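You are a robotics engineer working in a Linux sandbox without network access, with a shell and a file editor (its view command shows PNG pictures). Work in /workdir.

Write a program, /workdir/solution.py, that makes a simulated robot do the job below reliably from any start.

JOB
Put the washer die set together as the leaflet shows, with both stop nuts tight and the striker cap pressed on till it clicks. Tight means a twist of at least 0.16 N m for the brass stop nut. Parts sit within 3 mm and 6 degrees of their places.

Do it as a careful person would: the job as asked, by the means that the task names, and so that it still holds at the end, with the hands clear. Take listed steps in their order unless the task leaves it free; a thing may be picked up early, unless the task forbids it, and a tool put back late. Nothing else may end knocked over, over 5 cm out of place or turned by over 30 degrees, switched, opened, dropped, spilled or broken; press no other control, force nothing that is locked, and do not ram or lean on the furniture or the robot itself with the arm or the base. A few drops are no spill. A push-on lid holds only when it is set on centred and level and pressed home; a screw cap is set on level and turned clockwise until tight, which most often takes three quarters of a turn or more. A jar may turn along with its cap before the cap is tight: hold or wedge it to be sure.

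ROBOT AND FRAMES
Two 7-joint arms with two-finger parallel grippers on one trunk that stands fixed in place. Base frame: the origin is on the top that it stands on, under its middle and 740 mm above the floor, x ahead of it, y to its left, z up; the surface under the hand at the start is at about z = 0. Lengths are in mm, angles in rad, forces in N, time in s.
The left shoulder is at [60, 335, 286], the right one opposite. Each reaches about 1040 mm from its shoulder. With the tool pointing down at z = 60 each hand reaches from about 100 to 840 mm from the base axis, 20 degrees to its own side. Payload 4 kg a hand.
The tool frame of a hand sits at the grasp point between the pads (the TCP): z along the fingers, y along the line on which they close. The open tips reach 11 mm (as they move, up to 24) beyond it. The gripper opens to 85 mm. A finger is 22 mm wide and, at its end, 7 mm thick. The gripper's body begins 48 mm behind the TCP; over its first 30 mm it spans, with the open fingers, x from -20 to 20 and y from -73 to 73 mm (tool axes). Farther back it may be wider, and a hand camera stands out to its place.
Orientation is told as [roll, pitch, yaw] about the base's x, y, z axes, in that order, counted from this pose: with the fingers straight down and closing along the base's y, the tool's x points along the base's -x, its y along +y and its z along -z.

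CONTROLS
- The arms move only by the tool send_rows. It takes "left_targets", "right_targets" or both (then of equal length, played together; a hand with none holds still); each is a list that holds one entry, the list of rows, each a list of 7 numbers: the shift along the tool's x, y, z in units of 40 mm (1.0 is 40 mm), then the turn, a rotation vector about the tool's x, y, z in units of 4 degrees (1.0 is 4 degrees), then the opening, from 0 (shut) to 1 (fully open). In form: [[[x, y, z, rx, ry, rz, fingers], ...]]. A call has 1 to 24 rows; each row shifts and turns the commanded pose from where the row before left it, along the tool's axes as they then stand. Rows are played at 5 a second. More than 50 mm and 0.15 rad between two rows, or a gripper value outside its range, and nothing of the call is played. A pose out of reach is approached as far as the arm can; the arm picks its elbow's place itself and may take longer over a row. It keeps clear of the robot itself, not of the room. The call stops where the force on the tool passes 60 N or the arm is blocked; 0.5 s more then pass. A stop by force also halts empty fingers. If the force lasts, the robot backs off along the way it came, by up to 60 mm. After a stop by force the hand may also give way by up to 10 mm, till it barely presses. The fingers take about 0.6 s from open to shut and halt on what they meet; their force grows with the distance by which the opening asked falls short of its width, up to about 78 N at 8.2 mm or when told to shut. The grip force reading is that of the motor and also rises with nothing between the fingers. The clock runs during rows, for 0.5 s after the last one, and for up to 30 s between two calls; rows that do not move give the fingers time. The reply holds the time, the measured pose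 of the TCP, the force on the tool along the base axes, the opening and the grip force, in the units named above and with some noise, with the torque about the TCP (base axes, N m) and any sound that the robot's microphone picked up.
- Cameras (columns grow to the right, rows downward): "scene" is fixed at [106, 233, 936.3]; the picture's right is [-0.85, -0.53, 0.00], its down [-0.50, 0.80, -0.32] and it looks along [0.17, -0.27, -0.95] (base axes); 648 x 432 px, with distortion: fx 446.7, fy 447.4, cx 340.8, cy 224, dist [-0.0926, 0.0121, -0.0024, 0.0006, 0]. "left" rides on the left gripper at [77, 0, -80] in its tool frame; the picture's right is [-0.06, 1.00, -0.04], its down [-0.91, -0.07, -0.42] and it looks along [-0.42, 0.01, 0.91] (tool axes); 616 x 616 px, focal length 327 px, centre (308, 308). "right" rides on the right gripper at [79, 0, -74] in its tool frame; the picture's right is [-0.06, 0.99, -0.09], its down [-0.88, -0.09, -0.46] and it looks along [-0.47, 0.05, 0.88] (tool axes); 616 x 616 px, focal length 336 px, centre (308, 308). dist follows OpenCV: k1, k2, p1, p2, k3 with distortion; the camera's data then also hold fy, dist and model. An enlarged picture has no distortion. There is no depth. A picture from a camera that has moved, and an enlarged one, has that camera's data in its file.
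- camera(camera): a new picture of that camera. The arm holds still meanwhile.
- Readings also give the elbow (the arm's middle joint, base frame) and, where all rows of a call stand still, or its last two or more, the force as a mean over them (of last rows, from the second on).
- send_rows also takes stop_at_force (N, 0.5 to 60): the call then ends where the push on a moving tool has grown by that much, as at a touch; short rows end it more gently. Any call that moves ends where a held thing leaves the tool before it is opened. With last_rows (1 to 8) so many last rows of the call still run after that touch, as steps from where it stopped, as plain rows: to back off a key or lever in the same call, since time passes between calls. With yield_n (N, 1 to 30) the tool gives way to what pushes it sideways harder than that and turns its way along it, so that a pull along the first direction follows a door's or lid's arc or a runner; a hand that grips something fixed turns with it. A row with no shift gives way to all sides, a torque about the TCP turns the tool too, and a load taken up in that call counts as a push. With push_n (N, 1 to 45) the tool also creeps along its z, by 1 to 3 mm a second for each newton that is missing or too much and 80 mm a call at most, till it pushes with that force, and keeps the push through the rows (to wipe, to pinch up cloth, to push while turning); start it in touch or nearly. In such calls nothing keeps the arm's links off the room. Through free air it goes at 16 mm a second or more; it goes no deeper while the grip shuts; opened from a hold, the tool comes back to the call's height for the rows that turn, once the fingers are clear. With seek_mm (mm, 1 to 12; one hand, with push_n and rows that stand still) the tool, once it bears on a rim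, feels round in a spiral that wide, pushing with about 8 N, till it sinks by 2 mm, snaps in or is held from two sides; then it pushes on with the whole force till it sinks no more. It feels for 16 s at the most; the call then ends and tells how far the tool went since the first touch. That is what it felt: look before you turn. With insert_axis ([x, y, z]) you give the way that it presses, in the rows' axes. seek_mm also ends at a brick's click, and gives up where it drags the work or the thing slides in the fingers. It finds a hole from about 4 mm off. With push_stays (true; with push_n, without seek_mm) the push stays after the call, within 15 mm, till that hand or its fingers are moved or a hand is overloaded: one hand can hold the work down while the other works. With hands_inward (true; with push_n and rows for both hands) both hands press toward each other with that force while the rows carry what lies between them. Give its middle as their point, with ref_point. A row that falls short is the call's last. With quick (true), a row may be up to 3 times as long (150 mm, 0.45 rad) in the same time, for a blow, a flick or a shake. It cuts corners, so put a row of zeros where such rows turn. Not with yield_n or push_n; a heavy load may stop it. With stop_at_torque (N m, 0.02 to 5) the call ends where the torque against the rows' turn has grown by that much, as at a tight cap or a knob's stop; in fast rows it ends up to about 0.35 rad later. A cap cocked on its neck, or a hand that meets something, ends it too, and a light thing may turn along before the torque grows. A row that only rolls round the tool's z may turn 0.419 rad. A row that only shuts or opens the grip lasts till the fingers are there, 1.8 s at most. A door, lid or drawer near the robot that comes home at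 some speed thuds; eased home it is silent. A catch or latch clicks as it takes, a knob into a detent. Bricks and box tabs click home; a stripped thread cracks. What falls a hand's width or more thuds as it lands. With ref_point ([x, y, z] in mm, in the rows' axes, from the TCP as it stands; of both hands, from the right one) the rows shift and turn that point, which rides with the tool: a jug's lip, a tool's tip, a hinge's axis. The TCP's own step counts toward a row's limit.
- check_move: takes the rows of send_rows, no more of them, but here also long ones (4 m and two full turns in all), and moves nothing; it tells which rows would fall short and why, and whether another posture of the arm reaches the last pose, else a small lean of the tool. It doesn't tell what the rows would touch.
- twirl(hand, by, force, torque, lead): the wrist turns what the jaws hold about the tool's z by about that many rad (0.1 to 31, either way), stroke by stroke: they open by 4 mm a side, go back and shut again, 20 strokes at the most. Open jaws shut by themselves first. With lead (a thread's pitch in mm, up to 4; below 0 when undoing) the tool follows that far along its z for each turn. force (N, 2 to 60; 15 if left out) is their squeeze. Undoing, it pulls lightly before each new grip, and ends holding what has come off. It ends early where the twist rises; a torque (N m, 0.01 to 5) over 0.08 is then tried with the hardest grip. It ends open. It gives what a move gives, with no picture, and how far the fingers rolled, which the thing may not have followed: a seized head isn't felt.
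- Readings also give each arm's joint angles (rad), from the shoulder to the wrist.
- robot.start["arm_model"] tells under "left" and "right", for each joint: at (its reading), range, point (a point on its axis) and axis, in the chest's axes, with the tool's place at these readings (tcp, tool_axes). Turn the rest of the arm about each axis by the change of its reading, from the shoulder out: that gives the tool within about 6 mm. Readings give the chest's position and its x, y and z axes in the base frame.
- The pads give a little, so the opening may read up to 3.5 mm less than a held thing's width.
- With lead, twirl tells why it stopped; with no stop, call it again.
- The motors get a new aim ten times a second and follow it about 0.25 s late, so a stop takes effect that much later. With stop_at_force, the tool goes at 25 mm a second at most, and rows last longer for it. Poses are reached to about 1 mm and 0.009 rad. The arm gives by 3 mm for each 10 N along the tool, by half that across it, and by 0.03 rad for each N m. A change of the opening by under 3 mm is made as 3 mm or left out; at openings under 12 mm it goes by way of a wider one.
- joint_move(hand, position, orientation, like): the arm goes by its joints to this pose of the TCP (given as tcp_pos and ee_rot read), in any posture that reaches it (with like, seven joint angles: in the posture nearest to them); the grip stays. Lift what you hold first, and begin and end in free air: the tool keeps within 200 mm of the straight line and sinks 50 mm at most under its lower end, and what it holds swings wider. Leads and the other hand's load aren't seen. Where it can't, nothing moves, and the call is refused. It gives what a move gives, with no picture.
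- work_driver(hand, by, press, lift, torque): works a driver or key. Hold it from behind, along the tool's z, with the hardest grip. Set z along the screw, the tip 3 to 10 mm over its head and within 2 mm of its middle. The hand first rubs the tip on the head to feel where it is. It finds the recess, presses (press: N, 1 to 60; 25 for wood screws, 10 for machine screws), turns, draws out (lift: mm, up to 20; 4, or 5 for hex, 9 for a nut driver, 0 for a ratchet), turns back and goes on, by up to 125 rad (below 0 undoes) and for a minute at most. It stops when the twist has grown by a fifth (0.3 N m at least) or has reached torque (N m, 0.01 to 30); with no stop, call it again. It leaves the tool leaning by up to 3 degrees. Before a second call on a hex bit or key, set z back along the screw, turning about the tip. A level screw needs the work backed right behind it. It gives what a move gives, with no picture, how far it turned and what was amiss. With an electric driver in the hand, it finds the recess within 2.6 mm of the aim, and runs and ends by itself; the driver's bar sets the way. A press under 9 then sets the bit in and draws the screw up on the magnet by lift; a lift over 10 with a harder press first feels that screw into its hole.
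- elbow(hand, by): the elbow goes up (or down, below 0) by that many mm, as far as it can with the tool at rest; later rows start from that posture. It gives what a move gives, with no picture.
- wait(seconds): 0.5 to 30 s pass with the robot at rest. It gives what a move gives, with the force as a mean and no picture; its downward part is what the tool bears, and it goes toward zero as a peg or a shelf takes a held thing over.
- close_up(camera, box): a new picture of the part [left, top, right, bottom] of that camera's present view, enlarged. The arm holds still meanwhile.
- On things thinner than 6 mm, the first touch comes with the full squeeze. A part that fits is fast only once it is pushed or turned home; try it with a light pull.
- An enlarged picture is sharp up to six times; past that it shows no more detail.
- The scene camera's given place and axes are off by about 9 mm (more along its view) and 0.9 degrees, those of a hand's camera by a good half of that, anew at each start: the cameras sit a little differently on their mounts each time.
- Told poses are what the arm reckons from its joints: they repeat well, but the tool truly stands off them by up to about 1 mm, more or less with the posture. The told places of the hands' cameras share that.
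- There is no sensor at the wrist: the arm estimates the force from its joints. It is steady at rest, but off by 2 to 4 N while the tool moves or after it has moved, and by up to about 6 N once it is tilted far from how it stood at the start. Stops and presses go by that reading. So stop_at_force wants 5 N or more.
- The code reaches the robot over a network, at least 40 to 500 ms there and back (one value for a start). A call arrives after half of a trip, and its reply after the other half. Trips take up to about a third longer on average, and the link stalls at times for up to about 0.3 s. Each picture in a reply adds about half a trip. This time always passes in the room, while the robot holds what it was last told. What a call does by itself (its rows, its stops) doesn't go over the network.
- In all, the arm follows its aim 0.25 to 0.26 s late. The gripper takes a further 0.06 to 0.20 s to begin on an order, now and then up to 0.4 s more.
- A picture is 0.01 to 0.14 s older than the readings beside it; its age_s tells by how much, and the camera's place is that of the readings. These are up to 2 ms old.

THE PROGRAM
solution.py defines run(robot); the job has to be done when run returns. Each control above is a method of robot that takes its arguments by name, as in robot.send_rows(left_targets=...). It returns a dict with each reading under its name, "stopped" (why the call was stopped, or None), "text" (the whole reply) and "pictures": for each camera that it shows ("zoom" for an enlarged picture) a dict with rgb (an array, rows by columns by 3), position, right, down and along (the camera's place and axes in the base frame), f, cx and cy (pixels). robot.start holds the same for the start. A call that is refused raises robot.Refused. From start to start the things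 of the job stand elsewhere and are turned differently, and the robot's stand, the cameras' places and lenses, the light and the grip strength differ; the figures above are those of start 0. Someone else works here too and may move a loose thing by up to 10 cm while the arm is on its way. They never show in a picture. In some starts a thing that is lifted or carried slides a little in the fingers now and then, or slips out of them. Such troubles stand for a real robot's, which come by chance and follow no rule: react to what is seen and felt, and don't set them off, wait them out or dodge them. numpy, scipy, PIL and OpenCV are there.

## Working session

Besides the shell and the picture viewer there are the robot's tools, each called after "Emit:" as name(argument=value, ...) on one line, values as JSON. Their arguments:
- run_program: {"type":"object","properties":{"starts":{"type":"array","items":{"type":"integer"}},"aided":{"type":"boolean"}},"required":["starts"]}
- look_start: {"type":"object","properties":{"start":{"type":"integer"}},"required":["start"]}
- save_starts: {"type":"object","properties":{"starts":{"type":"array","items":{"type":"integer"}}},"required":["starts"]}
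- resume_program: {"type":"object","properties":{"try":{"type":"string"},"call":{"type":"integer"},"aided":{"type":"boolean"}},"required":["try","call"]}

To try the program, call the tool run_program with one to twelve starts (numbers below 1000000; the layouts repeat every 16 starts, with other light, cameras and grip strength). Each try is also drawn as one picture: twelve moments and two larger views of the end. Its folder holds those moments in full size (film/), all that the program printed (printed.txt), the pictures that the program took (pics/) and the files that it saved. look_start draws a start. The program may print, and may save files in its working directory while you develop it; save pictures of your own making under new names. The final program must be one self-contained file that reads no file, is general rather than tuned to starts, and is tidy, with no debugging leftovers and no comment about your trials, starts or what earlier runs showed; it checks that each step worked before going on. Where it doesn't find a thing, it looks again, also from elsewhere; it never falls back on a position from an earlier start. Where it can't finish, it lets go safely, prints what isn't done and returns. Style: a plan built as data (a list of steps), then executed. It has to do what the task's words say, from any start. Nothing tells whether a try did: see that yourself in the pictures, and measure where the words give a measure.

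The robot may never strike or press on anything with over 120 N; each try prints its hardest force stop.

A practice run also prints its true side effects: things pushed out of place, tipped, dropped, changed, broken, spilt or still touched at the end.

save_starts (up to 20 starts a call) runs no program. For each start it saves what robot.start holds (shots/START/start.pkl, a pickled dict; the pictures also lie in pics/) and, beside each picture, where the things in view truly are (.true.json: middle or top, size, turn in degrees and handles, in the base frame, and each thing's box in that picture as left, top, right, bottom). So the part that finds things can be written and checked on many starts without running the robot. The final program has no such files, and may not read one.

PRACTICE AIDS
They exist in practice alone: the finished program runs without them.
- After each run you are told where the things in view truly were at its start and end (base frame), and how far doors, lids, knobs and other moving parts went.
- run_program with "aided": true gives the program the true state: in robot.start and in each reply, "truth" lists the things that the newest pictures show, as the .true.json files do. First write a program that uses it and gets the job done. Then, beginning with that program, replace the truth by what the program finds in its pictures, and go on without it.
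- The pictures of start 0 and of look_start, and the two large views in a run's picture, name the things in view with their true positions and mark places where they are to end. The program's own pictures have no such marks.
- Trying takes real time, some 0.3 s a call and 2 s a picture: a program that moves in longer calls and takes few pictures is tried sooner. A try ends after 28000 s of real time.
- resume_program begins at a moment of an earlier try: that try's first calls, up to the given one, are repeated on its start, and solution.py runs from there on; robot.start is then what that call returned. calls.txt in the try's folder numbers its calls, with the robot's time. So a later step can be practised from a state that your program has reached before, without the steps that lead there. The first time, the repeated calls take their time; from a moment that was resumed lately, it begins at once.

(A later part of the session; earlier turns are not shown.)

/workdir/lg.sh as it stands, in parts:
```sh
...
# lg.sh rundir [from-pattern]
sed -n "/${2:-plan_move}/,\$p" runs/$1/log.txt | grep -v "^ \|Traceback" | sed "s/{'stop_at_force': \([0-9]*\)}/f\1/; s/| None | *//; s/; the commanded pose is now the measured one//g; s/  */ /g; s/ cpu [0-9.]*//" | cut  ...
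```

Emit:
run_program(starts=[32,33,34,35,36,37,38,39])

```text
start 32: the program ran to its end; ended at 1491 s after 451 calls; force stops 0; side effects: die set nut was dropped, not set down; die set stripper was dropped, not set down; picture: runs/018_start32/film.png
truly, at the start (base frame, mm): die shoe middle [355.0, -19.0, 70.0], turned -82.0 degrees; die ring middle [325.0, 127.0, 23.0], turned 66.0 degrees; yellow stripper bridge middle [382.0, 217.0, 24.0], turned -18.0 degrees; blue die spring middle [204.0, 196.0, 42.0], turned 112.0 degrees; blue die spring middle [346.0, -191.0, 42.0], turned 12.0 degrees; punch plate middle [268.0, -12.0, 20.0], turned 99.0 degrees; blanking punch middle [215.0, 122.0, 48.0], turned 8.0 degrees; red striker cap middle [498.0, -78.0, 17.0], turned -87.0 degrees; brass stop nut middle [395.0, -254.0, 21.0], turned 47.0 degrees; brass stop nut middle [211.0, -223.0, 9.0], turned -69.0 degrees; washer die set leaflet middle [609.0, 11.0, 132.0], turned -85.0 degrees; washer die set kit board middle [346.0, -13.0, 18.0], turned -85.0 degrees
truly, at the end (base frame, mm): die shoe middle [355.0, -19.0, 70.0], turned -82.0 degrees; die ring middle [355.0, -19.0, 37.0], turned 160.0 degrees; yellow stripper bridge middle [355.0, -19.0, 48.0], turned -82.0 degrees; blue die spring middle [346.0, 40.0, 66.0], turned 105.0 degrees; blue die spring middle [364.0, -78.0, 66.0], turned 159.0 degrees; punch plate middle [355.0, -19.0, 104.0], turned 98.0 degrees; blanking punch middle [355.0, -19.0, 92.0], turned 140.0 degrees; red striker cap middle [355.0, -19.0, 131.0], turned 98.0 degrees; brass stop nut middle [363.0, -79.0, 121.0], turned -121.0 degrees; brass stop nut middle [346.0, 40.0, 121.0], turned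 -107.0 degrees; washer die set kit board middle [346.0, -13.0, 18.0], turned -85.0 degrees; washer die set leaflet middle [609.0, 11.0, 132.0], turned -85.0 degrees
The die set is together.

start 33: the program ran to its end; ended at 2306 s after 665 calls; force stops 0; side effects: die set die was dropped, not set down; die set stripper was dropped, not set down; die set spring was dropped, not set down; picture: runs/018_start33/film.png
truly, at the start (base frame, mm): die shoe middle [372.0, 47.0, 67.0], turned -92.0 degrees; die ring middle [421.0, 182.0, 20.0], turned -173.0 degrees; yellow stripper bridge middle [344.0, 262.0, 21.0], turned -2.0 degrees; blue die spring middle [280.0, 132.0, 39.0], turned -107.0 degrees; blue die spring middle [450.0, 4.0, 39.0], turned 86.0 degrees; punch plate middle [230.0, 5.0, 17.0], turned 101.0 degrees; blanking punch middle [265.0, 229.0, 45.0], turned -177.0 degrees; red striker cap middle [452.0, 57.0, 20.0], turned 162.0 degrees; brass stop nut middle [345.0, -205.0, 18.0], turned 149.0 degrees; brass stop nut middle [209.0, -199.0, 8.0], turned 30.0 degrees; washer die set leaflet middle [592.0, 93.0, 129.0], turned -86.0 degrees; washer die set kit board middle [329.0, 50.0, 15.0], turned -85.0 degrees
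truly, at the end (base frame, mm): die shoe middle [372.0, 46.0, 67.0], turned -92.0 degrees; yellow stripper bridge middle [372.0, 47.0, 45.0], turned 88.0 degrees; blue die spring middle [371.0, -13.0, 63.0], turned -43.0 degrees; punch plate middle [372.0, 47.0, 101.0], turned 88.0 degrees; blanking punch middle [372.0, 47.0, 89.0], turned -156.0 degrees; red striker cap middle [372.0, 47.0, 128.0], turned 21.0 degrees; brass stop nut middle [374.0, 106.0, 118.0], turned -74.0 degrees; brass stop nut middle [370.0, -14.0, 118.0], turned 102.0 degrees; washer die set kit board middle [329.0, 50.0, 15.0], turned -85.0 degrees; washer die set leaflet middle [592.0, 93.0, 129.0], turned -86.0 degrees
The die set is together.

start 34: the program ran to its end; ended at 1830 s after 582 calls; force stops 0; side effects: die set nut was dropped, not set down; die set spring was dropped, not set down; die set die was dropped, not set down; picture: runs/018_start34/film.png
truly, at the start (base frame, mm): die shoe middle [358.0, 24.0, 68.0], turned -83.0 degrees; die ring middle [414.0, 186.0, 21.0], turned 39.0 degrees; yellow stripper bridge middle [297.0, 203.0, 22.0], turned 97.0 degrees; blue die spring middle [213.0, -123.0, 40.0], turned 147.0 degrees; blue die spring middle [306.0, 284.0, 40.0], turned -85.0 degrees; punch plate middle [234.0, 37.0, 18.0], turned -107.0 degrees; blanking punch middle [470.0, -152.0, 46.0], turned -68.0 degrees; red striker cap middle [391.0, -208.0, 21.0], turned -85.0 degrees; brass stop nut middle [330.0, -237.0, 19.0], turned -160.0 degrees; brass stop nut middle [177.0, -222.0, 7.0], turned 159.0 degrees; washer die set leaflet middle [590.0, 43.0, 131.0], turned -84.0 degrees; washer die set kit board middle [323.0,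 20.0, 16.0], turned -83.0 degrees
truly, at the end (base frame, mm): die shoe middle [358.0, 23.0, 68.0], turned -84.0 degrees; die ring middle [358.0, 23.0, 35.0], turned 41.0 degrees; yellow stripper bridge middle [358.0, 23.0, 46.0], turned 97.0 degrees; blue die spring middle [352.0, 83.0, 64.0], turned -112.0 degrees; punch plate middle [358.0, 23.0, 102.0], turned -84.0 degrees; blanking punch middle [470.0, -152.0, 46.0], turned -68.0 degrees; red striker cap middle [391.0, -209.0, 21.0], turned -85.0 degrees; brass stop nut middle [352.0, 83.0, 120.0], turned 163.0 degrees; brass stop nut middle [237.0, -126.0, 25.0], turned 0.0 degrees; washer die set kit board middle [324.0, 19.0, 16.0], turned -83.0 degrees; washer die set leaflet middle [590.0, 43.0, 131.0], turned -84.0 degrees
Not done: set the second stop nut on its stud; screw the second stop nut tight; put the punch through the plate; set the striker cap on the punch; press the striker cap home

start 35: the program ran to its end; ended at 3138 s after 788 calls; force stops 0; side effects: die set nut was dropped, not set down; die set die was dropped, not set down; die set nut was dropped, not set down; die set stripper was dropped, not set down; picture: runs/018_start35/film.png
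truly, at the start (base frame, mm): die shoe middle [435.0, 71.0, 69.0], turned 86.0 degrees; die ring middle [439.0, 257.0, 22.0], turned 170.0 degrees; yellow stripper bridge middle [360.0, 284.0, 23.0], turned 73.0 degrees; blue die spring middle [221.0, 365.0, 29.0], turned 113.0 degrees; blue die spring middle [373.0, 351.0, 41.0], turned -150.0 degrees; punch plate middle [245.0, 187.0, 19.0], turned -66.0 degrees; blanking punch middle [428.0, -123.0, 47.0], turned -115.0 degrees; red striker cap middle [493.0, -102.0, 22.0], turned -110.0 degrees; brass stop nut middle [236.0, -91.0, 10.0], turned -179.0 degrees; brass stop nut middle [292.0, -220.0, 8.0], turned -15.0 degrees; washer die set leaflet middle [612.0, 208.0, 132.0], turned -83.0 degrees; washer die set kit board middle [360.0, 93.0, 17.0], turned -84.0 degrees
truly, at the end (base frame, mm): die shoe middle [435.0, 71.0, 69.0], turned 86.0 degrees; yellow stripper bridge middle [435.0, 71.0, 47.0], turned 86.0 degrees; blue die spring middle [431.0, 11.0, 65.0], turned 63.0 degrees; blue die spring middle [439.0, 130.0, 65.0], turned -94.0 degrees; punch plate middle [435.0, 71.0, 103.0], turned -94.0 degrees; blanking punch middle [428.0, -123.0, 47.0], turned -115.0 degrees; red striker cap middle [493.0, -102.0, 22.0], turned -110.0 degrees; brass stop nut middle [-29.0, -101.0, 14.0], turned -139.0 degrees; brass stop nut middle [286.0, -141.0, 26.0], turned -180.0 degrees; washer die set kit board middle [360.0, 93.0, 17.0], turned -84.0 degrees
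Not done: set the first stop nut on its stud; screw the first stop nut tight; set the second stop nut on its stud; screw the second stop nut tight; put the punch through the plate; set the striker cap on the punch; press the striker cap home

start 36: the program ran to its end; ended at 2303 s after 739 calls; force stops 0; side effects: die set die was dropped, not set down; die set spring was dropped, not set down; die set stripper was dropped, not set down; picture: runs/018_start36/film.png
truly, at the start (base frame, mm): die shoe middle [404.0, 30.0, 68.0], turned -133.0 degrees; die ring middle [461.0, -162.0, 21.0], turned -153.0 degrees; yellow stripper bridge middle [322.0, 197.0, 22.0], turned -121.0 degrees; blue die spring middle [143.0, 241.0, 12.0], turned -81.0 degrees; blue die spring middle [185.0, 349.0, 12.0], turned -171.0 degrees; punch plate middle [266.0, 36.0, 18.0], turned 97.0 degrees; blanking punch middle [429.0, 159.0, 46.0], turned 48.0 degrees; red striker cap middle [397.0, 248.0, 21.0], turned -102.0 degrees; brass stop nut middle [337.0, -168.0, 19.0], turned 45.0 degrees; brass stop nut middle [266.0, -186.0, 19.0], turned 174.0 degrees; washer die set leaflet middle [608.0, 77.0, 130.0], turned -83.0 degrees; washer die set kit board middle [346.0, 46.0, 16.0], turned -83.0 degrees
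truly, at the end (base frame, mm): die shoe middle [404.0, 30.0, 68.0], turned -133.0 degrees; yellow stripper bridge middle [404.0, 30.0, 46.0], turned 47.0 degrees; blue die spring middle [364.0, -14.0, 64.0], turned -74.0 degrees; blue die spring middle [445.0, 75.0, 64.0], turned -27.0 degrees; punch plate middle [404.0, 30.0, 102.0], turned -133.0 degrees; blanking punch middle [405.0, 30.0, 90.0], turned 35.0 degrees; red striker cap middle [405.0, 30.0, 129.0], turned -19.0 degrees; brass stop nut middle [445.0, 74.0, 119.0], turned -123.0 degrees; brass stop nut middle [364.0, -14.0, 119.0], turned 146.0 degrees; washer die set leaflet middle [611.0, 77.0, 130.0], turned -84.0 degrees; washer die set kit board middle [346.0, 45.0, 16.0], turned -83.0 degrees
The die set is together.

start 37: the program ran to its end; ended at 1395 s after 471 calls; force stops 0; side effects: none; picture: runs/018_start37/film.png
truly, at the start (base frame, mm): die shoe middle [357.0, 14.0, 66.0], turned -113.0 degrees; die ring middle [424.0, 175.0, 19.0], turned 167.0 degrees; yellow stripper bridge middle [313.0, 200.0, 20.0], turned -36.0 degrees; blue die spring middle [258.0, 253.0, 38.0], turned 27.0 degrees; blue die spring middle [223.0, 164.0, 38.0], turned -72.0 degrees; punch plate middle [259.0, -137.0, 16.0], turned -72.0 degrees; blanking punch middle [466.0, -67.0, 44.0], turned -29.0 degrees; red striker cap middle [375.0, -183.0, 19.0], turned -46.0 degrees; brass stop nut middle [447.0, -231.0, 17.0], turned 48.0 degrees; brass stop nut middle [297.0, -274.0, 8.0], turned -100.0 degrees; washer die set leaflet middle [593.0, 92.0, 129.0], turned -85.0 degrees; washer die set kit board middle [349.0, 14.0, 14.0], turned -85.0 degrees
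truly, at the end (base frame, mm): die shoe middle [357.0, 14.0, 66.0], turned -113.0 degrees; die ring middle [357.0, 14.0, 33.0], turned -149.0 degrees; yellow stripper bridge middle [356.0, 15.0, 44.0], turned 67.0 degrees; blue die spring middle [333.0, -40.0, 62.0], turned 95.0 degrees; blue die spring middle [380.0, 70.0, 62.0], turned -46.0 degrees; punch plate middle [357.0, 15.0, 100.0], turned -113.0 degrees; blanking punch middle [466.0, -67.0, 44.0], turned -29.0 degrees; red striker cap middle [375.0, -183.0, 19.0], turned -46.0 degrees; brass stop nut middle [440.0, -89.0, 17.0], turned -44.0 degrees; brass stop nut middle [297.0, -274.0, 8.0], turned -100.0 degrees; washer die set leaflet middle [593.0, 92.0, 129.0], turned -85.0 degrees; washer die set kit board middle [349.0, 14.0, 14.0], turned -85.0 degrees
Not done: set the first stop nut on its stud; screw the first stop nut tight; set the second stop nut on its stud; screw the second stop nut tight; put the punch through the plate; set the striker cap on the punch; press the striker cap home

start 38: the program ran to its end; ended at 2667 s after 817 calls; force stops 0; side effects: die set nut was dropped, not set down; die set plate was dropped, not set down; die set stripper was dropped, not set down; die set die was dropped, not set down; picture: runs/018_start38/film.png
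truly, at the start (base frame, mm): die shoe middle [361.0, 64.0, 65.0], turned -90.0 degrees; die ring middle [477.0, -98.0, 18.0], turned -46.0 degrees; yellow stripper bridge middle [368.0, 268.0, 19.0], turned -92.0 degrees; blue die spring middle [292.0, 172.0, 37.0], turned -98.0 degrees; blue die spring middle [157.0, 143.0, 10.0], turned 105.0 degrees; punch plate middle [222.0, 302.0, 13.0], turned -171.0 degrees; blanking punch middle [368.0, -105.0, 43.0], turned -144.0 degrees; red striker cap middle [418.0, 188.0, 18.0], turned -156.0 degrees; brass stop nut middle [260.0, -133.0, 16.0], turned 169.0 degrees; brass stop nut middle [219.0, -222.0, 6.0], turned -4.0 degrees; washer die set leaflet middle [599.0, 65.0, 128.0], turned -84.0 degrees; washer die set kit board middle [335.0, 38.0, 13.0], turned -84.0 degrees
truly, at the end (base frame, mm): die shoe middle [361.0, 64.0, 65.0], turned -90.0 degrees; die ring middle [361.0, 64.0, 32.0], turned -35.0 degrees; yellow stripper bridge middle [361.0, 64.0, 43.0], turned -90.0 degrees; blue die spring middle [361.0, 124.0, 61.0], turned -86.0 degrees; blue die spring middle [361.0, 3.0, 61.0], turned -130.0 degrees; punch plate middle [361.0, 63.0, 99.0], turned 90.0 degrees; blanking punch middle [361.0, 63.0, 87.0], turned -122.0 degrees; red striker cap middle [361.0, 63.0, 126.0], turned 2.0 degrees; brass stop nut middle [361.0, 4.0, 116.0], turned -31.0 degrees; brass stop nut middle [361.0, 124.0, 116.0], turned -38.0 degrees; washer die set kit board middle [335.0, 38.0, 13.0], turned -84.0 degrees; washer die set leaflet middle [599.0, 65.0, 128.0], turned -84.0 degrees
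The die set is together.

start 39: the program ran to its end; ended at 3259 s after 860 calls; force stops 0; side effects: none; picture: runs/018_start39/film.png
truly, at the start (base frame, mm): die shoe middle [378.0, 58.0, 67.0], turned -94.0 degrees; die ring middle [425.0, 212.0, 20.0], turned 121.0 degrees; yellow stripper bridge middle [316.0, 213.0, 21.0], turned 72.0 degrees; blue die spring middle [313.0, 302.0, 39.0], turned -150.0 degrees; blue die spring middle [374.0, -83.0, 39.0], turned -106.0 degrees; punch plate middle [240.0, 28.0, 17.0], turned -140.0 degrees; blanking punch middle [233.0, 183.0, 45.0], turned 167.0 degrees; red striker cap middle [410.0, -157.0, 20.0], turned -6.0 degrees; brass stop nut middle [231.0, 106.0, 18.0], turned -102.0 degrees; brass stop nut middle [227.0, -167.0, 9.0], turned -15.0 degrees; washer die set leaflet middle [596.0, 86.0, 129.0], turned -85.0 degrees; washer die set kit board middle [353.0, 51.0, 15.0], turned -85.0 degrees
truly, at the end (base frame, mm): die shoe middle [378.0, 58.0, 67.0], turned -94.0 degrees; die ring middle [378.0, 59.0, 34.0], turned 1.0 degrees; yellow stripper bridge middle [378.0, 59.0, 45.0], turned 85.0 degrees; blue die spring middle [383.0, 118.0, 63.0], turned 161.0 degrees; blue die spring middle [374.0, -1.0, 63.0], turned -119.0 degrees; punch plate middle [295.0, 64.0, 17.0], turned -95.0 degrees; blanking punch middle [233.0, 183.0, 45.0], turned 167.0 degrees; red striker cap middle [410.0, -156.0, 20.0], turned -6.0 degrees; brass stop nut middle [231.0, 106.0, 18.0], turned -102.0 degrees; brass stop nut middle [227.0, -167.0, 9.0], turned -15.0 degrees; washer die set kit board middle [353.0, 51.0, 15.0], turned -85.0 degrees; washer die set leaflet middle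 [596.0, 86.0, 129.0], turned -85.0 degrees
Not done: slide the punch plate on the posts; set the first stop nut on its stud; screw the first stop nut tight; set the second stop nut on its stud; screw the second stop nut tight; put the punch through the plate; set the striker cap on the punch; press the striker cap home
```

```bash
cd /workdir; for s in 34 37 39; do echo == $s; n=$(grep -n "DROPPED" runs/018_start$s/log.txt | tail -1 | cut -d: -f1); tail -n +$n runs/018_start$s/log.txt | grep -v "ranked GROUP\|sightings \(striker\|blanking\)\|inspect \(striker\|blanking\)" | sed 's/  */ /g; s/ cpu [0-9.]*//' | cut -c1-200 | head -16; done
```

```text
== 34
[366 1209s] DROPPED at [ 142.1 -229.6 174.7]
[366 1209s] PRINT set the second stop nut on its stud: the right hand was stopped: dropped on purpose
[379 1244s] sightings stop nut ['0.61 [ 126 -245]', '0.15 [651 493]', '0.04 [ 465 -149]', '0.02 [648 439]', '0.02 [ 136 -227]']
[387 1276s] inspect stop nut merit 0.53 [ 126.8 -245.2 7.3] t180.0 y91.5 from [ 126.9 -245.3 7.7]
[391 1285s] survey cap[ 391 -208 21] nut[ 126 -245 7] punch[ 470 -151 46]
[395 1293s] inspect stop nut merit 0.59 [ 126.4 -245.4 6.8] t180.0 y92.5 from [ 126.8 -245.2 7.3]
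[395 1293s] plan_move stop nut none
[395 1293s] plan_move stop nut none
[395 1293s] plan_move stop nut right cost 7.6 open 48 grasp z-15.0 pitch 120; tool [ 133. -232.7 21.7] t120.0 y-117.5 -> [ 235.1 -111.9 39.2] t150.0 y90.0
[398 1309s] fit#73 take NUT q0.67 [ 127.6 -244.5 8.2] t179.3 y-117.4 moved [1.1 0.9 1.5]
[400 1313s] send_rows right {'stop_at_force': 10} pos [ 134.4 -232.6 21.5] F [-0.1, -1.6, 0.7] gap 48.1 | None | 
[406 1328s] send_rows right {'stop_at_force': 7} pos [ 235.2 -111.4 40.2] F [-0.8, -1.9, 0.5] gap 29.9 | stopped in row 12 (right hand): the force on the tool changed by as much as was asked; the comm
[406 1328s] lower stop nut short 1.0 drift [0. 0. 0.] t0.0 y0.0
[413 1340s] inspect stop nut merit 0.53 [ 237.4 -126.3 25.5] t90.0 y-179.2 from [ 235.1 -126.9 24.9]
[413 1340s] plan_move stop nut none
[413 1340s] plan_move stop nut left cost 6.9 open 48 grasp z17.0 pitch 60; tool [ 237.4 -143.2 39.8] t150.0 y-90.2 -> [ 223.1 -145.5 36.5] t120.0 y15.0
== 37
[254 700s] DROPPED at [389.9 27. 176.3]
[254 700s] PRINT set the first stop nut on its stud: the right hand was stopped: dropped on purpose
[267 730s] sightings stop nut ['0.51 [439 -88]', '0.48 [ 296 -273]']
[271 758s] survey cap[ 375 -182 20] nut[439 -88 13] nut[ 296 -273 8] punch[467 -66 43]
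[275 766s] inspect stop nut merit 0.58 [440.3 -88.9 16.5] t180.0 y87.3 from [439.4 -88.7 13. ]
[275 766s] plan_move stop nut none
[275 766s] plan_move stop nut none
[275 766s] plan_move stop nut none
[275 766s] plan_move stop nut none
[275 766s] SETBACK in drag_clear the fingers cannot get at the stop nut
[275 766s] PRINT set the first stop nut on its stud: the fingers cannot get at the stop nut
[287 809s] sightings stop nut ['0.55 [438 -88]', '0.48 [ 296 -272]']
[295 843s] inspect stop nut merit 0.64 [439.6 -88.8 16.3] t180.0 y144.1 from [438.6 -88.8 14. ]
[299 851s] inspect stop nut merit 0.61 [ 296.5 -273.4 9.1] t46.6 y-12.9 from [ 296.2 -272.6 10.3]
[303 860s] survey cap[ 375 -182 19] nut[439 -88 16] nut[ 296 -273 9] punch[466 -66 44]
[307 867s] inspect stop nut merit 0.68 [439.8 -88.9 16.3] t180.0 y142.5 from [439.6 -88.8 16.3]
== 39
[310 1157s] DROPPED at [292.6 65.6 163.8]
[310 1157s] PRINT slide the punch plate on the posts: the left hand was stopped: dropped on purpose
[322 1182s] sightings stop nut ['0.53 [230 106]', '0.39 [ 227 -165]', '0.01 [321 3]']
[322 1182s] sightings punch plate ['0.69 [293 65]', '0.04 [325 54]']
[326 1214s] inspect stop nut merit 0.43 [ 226.8 -166.3 9.3] t46.9 y-82.6 from [ 227.2 -165.9 9.8]
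[331 1226s] survey cap[ 409 -155 20] nut[230 106 17] nut[ 226 -166 9] plate[293 65 17] punch[233 183 43]
[335 1236s] inspect punch plate merit 0.74 [293.9 65.6 15.8] t0.0 y-94.9 from [293.9 65.9 17.1]
[335 1236s] plan_move punch plate none
[335 1236s] plan_move punch plate none
[335 1236s] plan_move punch plate none
[335 1236s] plan_move punch plate none
[338 1270s] send_rows left {'stop_at_force': 7} pos [293.5 65.9 48.8] F [1.2, 0.6, 1.3] gap 13.5 | stopped in row 21 (left hand): the force on the tool changed by as much as was asked; the commanded p
[339 1272s] send_rows left {'stop_at_force': 25} pos [283.9 42.9 48.7] F [2.2, -1.9, 0.1] gap 13.5 | None | 
[340 1274s] drag_clear [287.2 49.4 15.8] t0.0 y-94.9
[345 1284s] inspect punch plate merit 0.67 [294.6 65.8 15.8] t0.0 y-94.8 from [287.2 49.4 15.8]
[345 1284s] plan_move punch plate none
```

```bash
cd /workdir && for s in 34 35; do echo == $s; n=$(grep -n "DROPPED" runs/018_start$s/log.txt | tail -1 | cut -d: -f1); tail -n +$n runs/018_start$s/log.txt | grep "PRINT\|cost\|take\|check_move\|REFUSED" | sed 's/  */ /g; s/ cpu [0-9.]*//' | cut -c1-190 | head -10; done; echo; grep -h "PRINT" runs/018_start3[2368]/log.txt | grep -v purpose | cut -d' ' -f4- | cut -c1-140 | sort | uniq -c | sort -rn; ls runs/018_start34 | grep take_NUT | tail -8 | head -2;  ls runs/018_start35 | grep take_NUT | tail -8 | head -2
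```

```text
== 34
[366 1209s] PRINT set the second stop nut on its stud: the right hand was stopped: dropped on purpose
[395 1293s] plan_move stop nut right cost 7.6 open 48 grasp z-15.0 pitch 120; tool [ 133. -232.7 21.7] t120.0 y-117.5 -> [ 235.1 -111.9 39.2] t150.0 y90.0
[398 1309s] fit#73 take NUT q0.67 [ 127.6 -244.5 8.2] t179.3 y-117.4 moved [1.1 0.9 1.5]
[413 1340s] plan_move stop nut left cost 6.9 open 48 grasp z17.0 pitch 60; tool [ 237.4 -143.2 39.8] t150.0 y-90.2 -> [ 223.1 -145.5 36.5] t120.0 y15.0
[414 1348s] REFUSED joint_move it found no way there; nothing moved
[417 1356s] PRINT set the second stop nut on its stud: the left hand fell short
[444 1438s] plan_move stop nut left cost 6.9 open 48 grasp z17.0 pitch 60; tool [ 237.4 -143.2 40.3] t150.1 y-90.1 -> [ 223.1 -145.5 36.5] t120.0 y15.0
[445 1446s] REFUSED joint_move it found no way there; nothing moved
[448 1454s] PRINT set the second stop nut on its stud: the left hand fell short
[475 1533s] plan_move stop nut left cost 6.9 open 48 grasp z17.0 pitch 60; tool [ 237.2 -143.3 39.8] t150.0 y-90.2 -> [ 223.1 -145.5 36.5] t120.0 y15.0
== 35
[333 1146s] PRINT set the first stop nut on its stud: the right hand was stopped: dropped on purpose
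[402 1464s] plan_move stop nut right cost 7.3 open 48 grasp z-15.0 pitch 120; tool [ 365.1 -209.7 23.1] t120.0 y116.7 -> [ 293.3 -125.8 39.7] t150.0 y90.0
[405 1476s] fit#78 take NUT q0.67 [ 359.7 -197. 9.2] t179.2 y116.7 moved [ 1. -0.1 1. ]
[419 1505s] plan_move stop nut left cost 7.4 open 48 grasp z17.0 pitch 60; tool [ 285.2 -157.7 40.7] t150.1 y-89.7 -> [ 264.6 -146. 36.9] t120.0 y15.0
[420 1519s] REFUSED joint_move it found no way there; nothing moved
[423 1528s] PRINT set the first stop nut on its stud: the left hand fell short
[490 1846s] plan_move stop nut left cost 7.4 open 48 grasp z17.0 pitch 60; tool [ 285.3 -157.5 40.7] t150.2 y-89.8 -> [ 264.6 -146. 36.9] t120.0 y15.0
[491 1853s] REFUSED joint_move it found no way there; nothing moved
[494 1862s] PRINT set the first stop nut on its stud: the left hand fell short
[561 2180s] plan_move stop nut left cost 7.4 open 48 grasp z17.0 pitch 60; tool [ 285.1 -157.5 40.7] t150.2 y-89.7 -> [ 264.6 -146. 36.9] t120.0 y15.0

      4 The die set is together.
      3 put the punch through the plate: the left hand was stopped: stopped in row 5 (left hand): the held thing left the tool; the commanded pose i
      2 slide the punch plate on the posts: the left hand was stopped: stopped in row 4 (left hand): the held thing left the tool; the commanded pos
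      2 set the second stop nut on its stud: the right hand was stopped: stopped in row 4 (right hand): the held thing left the tool; the commanded 
      1 slip the first spring on its post: the die spring is not where it was
      1 slide the punch plate on the posts: the left hand was stopped: stopped in row 5 (left hand): the held thing left the tool; the commanded pos
      1 slide the punch plate on the posts: the left hand was stopped: stopped in row 14 (left hand): the held thing left the tool; the commanded po
      1 set the stripper bridge on its dowels: the left hand was stopped: stopped in row 7 (left hand): the held thing left the tool; the commanded 
      1 set the first stop nut on its stud: the stop nut is not where it was
      1 set the first stop nut on its stud: the right hand fell short
      1 put the punch through the plate: the right hand was stopped: stopped in row 7 (right hand): the held thing left the tool; the commanded pose
o055_take_NUT.jpg
o061_take_NUT.jpg
o048_take_NUT.jpg
o062_take_NUT.jpg
```

```bash
cd /workdir && wc -l src/*.py && cat build.sh && cat src/4_arm.py
```

```text
  358 src/1_geometry.py
  219 src/2_vision.py
  268 src/3_search.py
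  223 src/4_arm.py
   81 src/5_grasps.py
  212 src/6_bench.py
  357 src/7_job.py
 1718 total
#!/bin/bash
cd /workdir; cat src/[0-9]*.py > core.py; cp core.py solution.py
if [ -n "$1" ]; then cat dev_tail.py >> solution.py; fi
if [ "$1" = stress ]; then cat stress_tail.py >> solution.py; fi
python3 -c "import solution"


# ---------------------------------------------------------------- the arms

UPPER_ARM, FOREARM, WRIST_TO_TCP = 420.8, 314.3, 309.5
JOINT_LOW = np.array([-2.9, 0.1, -2.9, 0.25, -2.3, 0.2, -3.0])
JOINT_HIGH = np.array([2.9, 2.1, 2.9, 2.5, 2.3, 2.0, 3.0])
FULL_GAP = 85.0
SWING_HEIGHT = 300.0


class Setback(Exception):
    """A try at something has failed; it may be tried anew."""


class Hand:
    """One arm with its gripper and camera."""

    def __init__(self, robot, name):
        self.robot, self.name = robot, name
        self.side = 1 if name == "left" else -1
        self.reply = robot.start
        self.aim = self.tool
        self.opening = min(self.gap, FULL_GAP)
        self.sounds = ""
        self.lens = Lens(robot.start["pictures"][name], self.tool)
        base = robot.start["arm_model"][name]["point"][0]
        self.shoulder = np.add(robot.start["chest position"], (base[0], base[1], 0))

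    def reading(self, name):
        return np.array(self.reply[f"{self.name}_{name}"])

    @property
    def tool(self):
        turned = Rotation.from_euler("xyz", self.reading("ee_rot")).as_matrix()
        return pose(turned @ FINGERS_DOWN, self.reading("tcp_pos"))

    @property
    def gap(self):
        return float(self.reading("finger_gap"))

    @property
    def holding(self):
        return self.gap > self.opening + 3 and self.reading("finger_force") > 8

    def postures(self, tools):
        """The best joint angles for each tool pose, and their strain (inf: out of reach)."""
        swivels = np.linspace(-0.8, 1.2, 11)
        tools = np.repeat(np.reshape(tools, (-1, 4, 4)), len(swivels), axis=0)
        swivel = np.resize(swivels, len(tools))
        wrist = tools[:, :3, 3] - WRIST_TO_TCP * tools[:, :3, 2] - self.shoulder
        cos = (norm(wrist) ** 2 - UPPER_ARM ** 2 - FOREARM ** 2) / (2 * UPPER_ARM * FOREARM)
        bend = np.arccos(np.clip(cos, -1, 1))
        rise = np.arctan2(FOREARM * np.sin(bend), UPPER_ARM + FOREARM * np.cos(bend))
        heading, dip = np.arctan2(wrist[:, 1], wrist[:, 0]), np.arccos(unit(wrist)[:, 2])
        upper = (Rotation.from_euler("ZYZ", np.c_[heading, dip, -self.side * swivel])
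                 * Rotation.from_rotvec(np.outer(-rise, Y)))
        lower = upper * Rotation.from_rotvec(np.outer(bend, Y))
        flange = lower.inv() * Rotation.from_matrix(tools[:, :3, :3] * (-1, -1, 1))
        joints = np.c_[upper.as_euler("ZYZ"), bend, flange.as_euler("ZYZ")]
        joints[:, ::2] *= self.side * np.array([-1, 1, 1, 1])
        margin = np.minimum(joints - JOINT_LOW, JOINT_HIGH - joints)
        strain = (np.maximum(0, 1 - margin / 0.45) ** 2).sum(1) + (swivel - 0.35) ** 2
        strain = np.where(margin.min(1) > 0, strain, np.inf).reshape(-1, len(swivels))
        best = np.arange(len(strain)) * len(swivels) + strain.argmin(1)
        return joints[best], strain.min(1)

    def strain(self, tools):
        return self.postures(tools)[1]

    def path(self, targets, stride, turn):
        """Poses in even steps through the targets; the wrist rolls the way that it has room for."""
        here, roll, result = self.aim, self.reading("joint angles")[6], []
        for target in targets:
            lean = swing(here[:3, 2], target[:3, 2])
            twist = spin_of((spin(lean) @ here[:3, :3]).T @ target[:3, :3])[2]
            (joints,), (strain,) = self.postures(target)
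            if np.isfinite(strain) and abs(twist) > 0.3:
                twist += 2 * np.pi * round((self.side * (joints[6] - roll) - twist) / (2 * np.pi))
            count = int(max(apart(here, target) / stride, np.hypot(norm(lean), twist) / turn)) + 1
            for share in np.arange(1, count + 1) / count:
                result.append(pose(spin(share * lean) @ here[:3, :3] @ spin(share * twist * Z),
                                   (1 - share) * here[:3, 3] + share * target[:3, 3]))
            here, roll = target, roll + self.side * twist
        return result

    def rows(self, poses):
        steps = [inverse(last) @ new for last, new in itertools.pairwise([self.aim, *poses])]
        rows = [np.r_[step[:3, 3] / 40, spin_of(step[:3, :3]) / np.radians(4),
                      self.opening / FULL_GAP].tolist() for step in steps]
        return {f"{self.name}_targets": [rows]}

    def note(self, reply, aim=None):
        """Takes in a reply, and keeps track of the pose that the arm is commanded to."""
        self.reply = reply
        self.sounds += str(reply.get("heard", ""))
        if aim is None or reply["stopped"] or apart(aim, self.tool) > 2.5:
            self.aim = self.tool
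        else:
            error = inverse(aim) @ self.tool
            self.aim = aim @ nudge(0.5 * np.r_[error[:3, 3], spin_of(error[:3, :3])])

    def play(self, poses, **options):
        """Sends the poses as rows. Gives the reason if the arm stopped on the way."""
        for first in range(0, len(poses), 24):
            batch = poses[first:first + 24]
            self.note(self.robot.send_rows(**self.rows(batch), **options), batch[-1])
            if self.reply["stopped"]:
                break
        return self.reply["stopped"]

    def can_go(self, *targets):
        poses = self.path(targets, 1000, 0.8)
        return len(poses) <= 24 and "short" not in self.robot.check_move(**self.rows(poses))["text"]

    def go(self, *targets, stride=35):
        """Moves through free air, and comes to rest at the last target."""
        goal = targets[-1]
        for way, allowed in (targets, 1.5), ([goal], 1.5), ([goal], 3):
            stopped = self.play([*self.path(way, stride, 0.14), goal])
            if stopped:
                raise Setback(f"the {self.name} hand was stopped: {stopped}")
            error = inverse(goal) @ self.tool
            if max(norm(error[:3, 3]), 70 * norm(spin_of(error[:3, :3]))) < allowed:
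                return
        raise Setback(f"the {self.name} hand fell short")

    def feel(self, target, force, stride=5):
        """Moves slowly toward the target. Tells whether it met something on the way."""
        return bool(self.play(self.path([target], stride, 0.05), stop_at_force=force))

    def hold_still(self, count, **options):
        """Rows that stand still, for a push or a search by touch."""
        self.note(self.robot.send_rows(**self.rows([self.aim] * count), **options))

    def grip(self, opening):
        self.opening = float(np.clip(opening, 0, FULL_GAP))
        self.play([self.aim])

    def let_go(self, opening):
        """Opens the fingers. Where a pad clings and pulls the hand aside, it grips and opens anew."""
        held, shut = self.tool, self.opening
        self.grip(opening)
        for _ in range(3):
            if norm((self.tool - held)[:2, 3]) > 2.2:
                self.grip(shut)
                self.grip(opening)

    def twirl(self, **options):
        self.note(self.robot.twirl(hand=self.name, **options))
        self.opening = self.gap

    def tighten(self, opening, torque):
        """Grips, and rolls slowly clockwise. Tells whether the torque stopped it twice running."""
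        stops, clear = 0, self.opening
        if self.side * self.reading("joint angles")[6] > JOINT_HIGH[6] - 1.2:
            self.go(self.aim @ pose(spin(-1.2 * Z)))
        self.grip(opening)
        for _ in range(4):
            if stops < 2:
                stopped = self.play([self.aim @ pose(spin(0.014 * row * Z)) for row in range(1, 25)],
                                    stop_at_torque=torque)
                stops = stops + 1 if stopped and "torque" in stopped else 0
        self.let_go(clear)
        return stops == 2

    def withdraw(self):
        """Lowers whatever the fingers still hold until it bears, lets go, and rises."""
        if self.holding:
            self.feel(shift(-self.aim[2, 3] * Z) @ self.aim, 7, stride=4)
            self.let_go(self.gap + 12)
        if self.aim[2, 3] < SWING_HEIGHT - 10:
            back = self.aim @ shift(-20 * Z)
            self.play(self.path([back, self.raised(SWING_HEIGHT, back)], 20, 0.14))
        self.grip(FULL_GAP)

    def raised(self, height, tool=None):
        tool = self.aim if tool is None else tool
        return shift(Z * max(0, height - tool[2, 3])) @ tool

    def swing_to(self, target):
        """Rises, then goes by the joints to a high pose, in the arm's best posture for it."""
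        (joints,), (strain,) = self.postures(target)
        like = {"like": joints.tolist()} if np.isfinite(strain) else {}
        if self.aim[2, 3] < SWING_HEIGHT - 10:
            self.play(self.path([self.raised(SWING_HEIGHT)], 35, 0.14))
        angles = Rotation.from_matrix(target[:3, :3] @ FINGERS_DOWN).as_euler("xyz")
        try:
            self.note(self.robot.joint_move(hand=self.name, position=target[:3, 3].tolist(),
                                            orientation=angles.tolist(), **like), target)
        except self.robot.Refused:
            self.go(target)
        if apart(self.tool, target) > 10:
            raise Setback(f"the {self.name} arm did not get round")

    def approach(self, target):
        """Brings the empty hand to a pose from above."""
        lean = norm(spin_of(self.aim[:3, :3].T @ target[:3, :3]))
        if apart(self.aim, target) > 25 or lean > 0.3:
            self.swing_to(self.raised(SWING_HEIGHT, target))
        self.go(target)

    def park(self):
        rest = pose(spin(0.9 * self.side * Z) @ FINGERS_DOWN, (380, 560 * self.side, 330))
        if apart(self.tool, rest) > 20:
            self.swing_to(rest)

    def look(self, points=None, margin=10.0, screens=()):
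        """A picture, enlarged round the points if there are any."""
        if points is not None:
            lens = self.lens
            local = carry(inverse(self.tool @ lens.mount @ lens.correction), points)
            depth = np.maximum(local[:, 2:], 30)
            pixels = lens.centre + lens.focal * local[:, :2] / depth
            low, high = pixels.min(0), pixels.max(0)
            side = int(max((high - low).max() + 2 * margin * lens.focal / depth.mean(), 130))
            if side < lens.size.min():
                corner = np.clip((low + high - side) / 2, 0, lens.size - side).astype(int)
                box = np.r_[corner, corner + side].tolist()
                reply = self.robot.close_up(camera=self.name, box=box)
                return View(reply["pictures"]["zoom"], lens, self.gap, screens)
        reply = self.robot.camera(camera=self.name)
        return View(reply["pictures"][self.name], self.lens, self.gap, screens)
```

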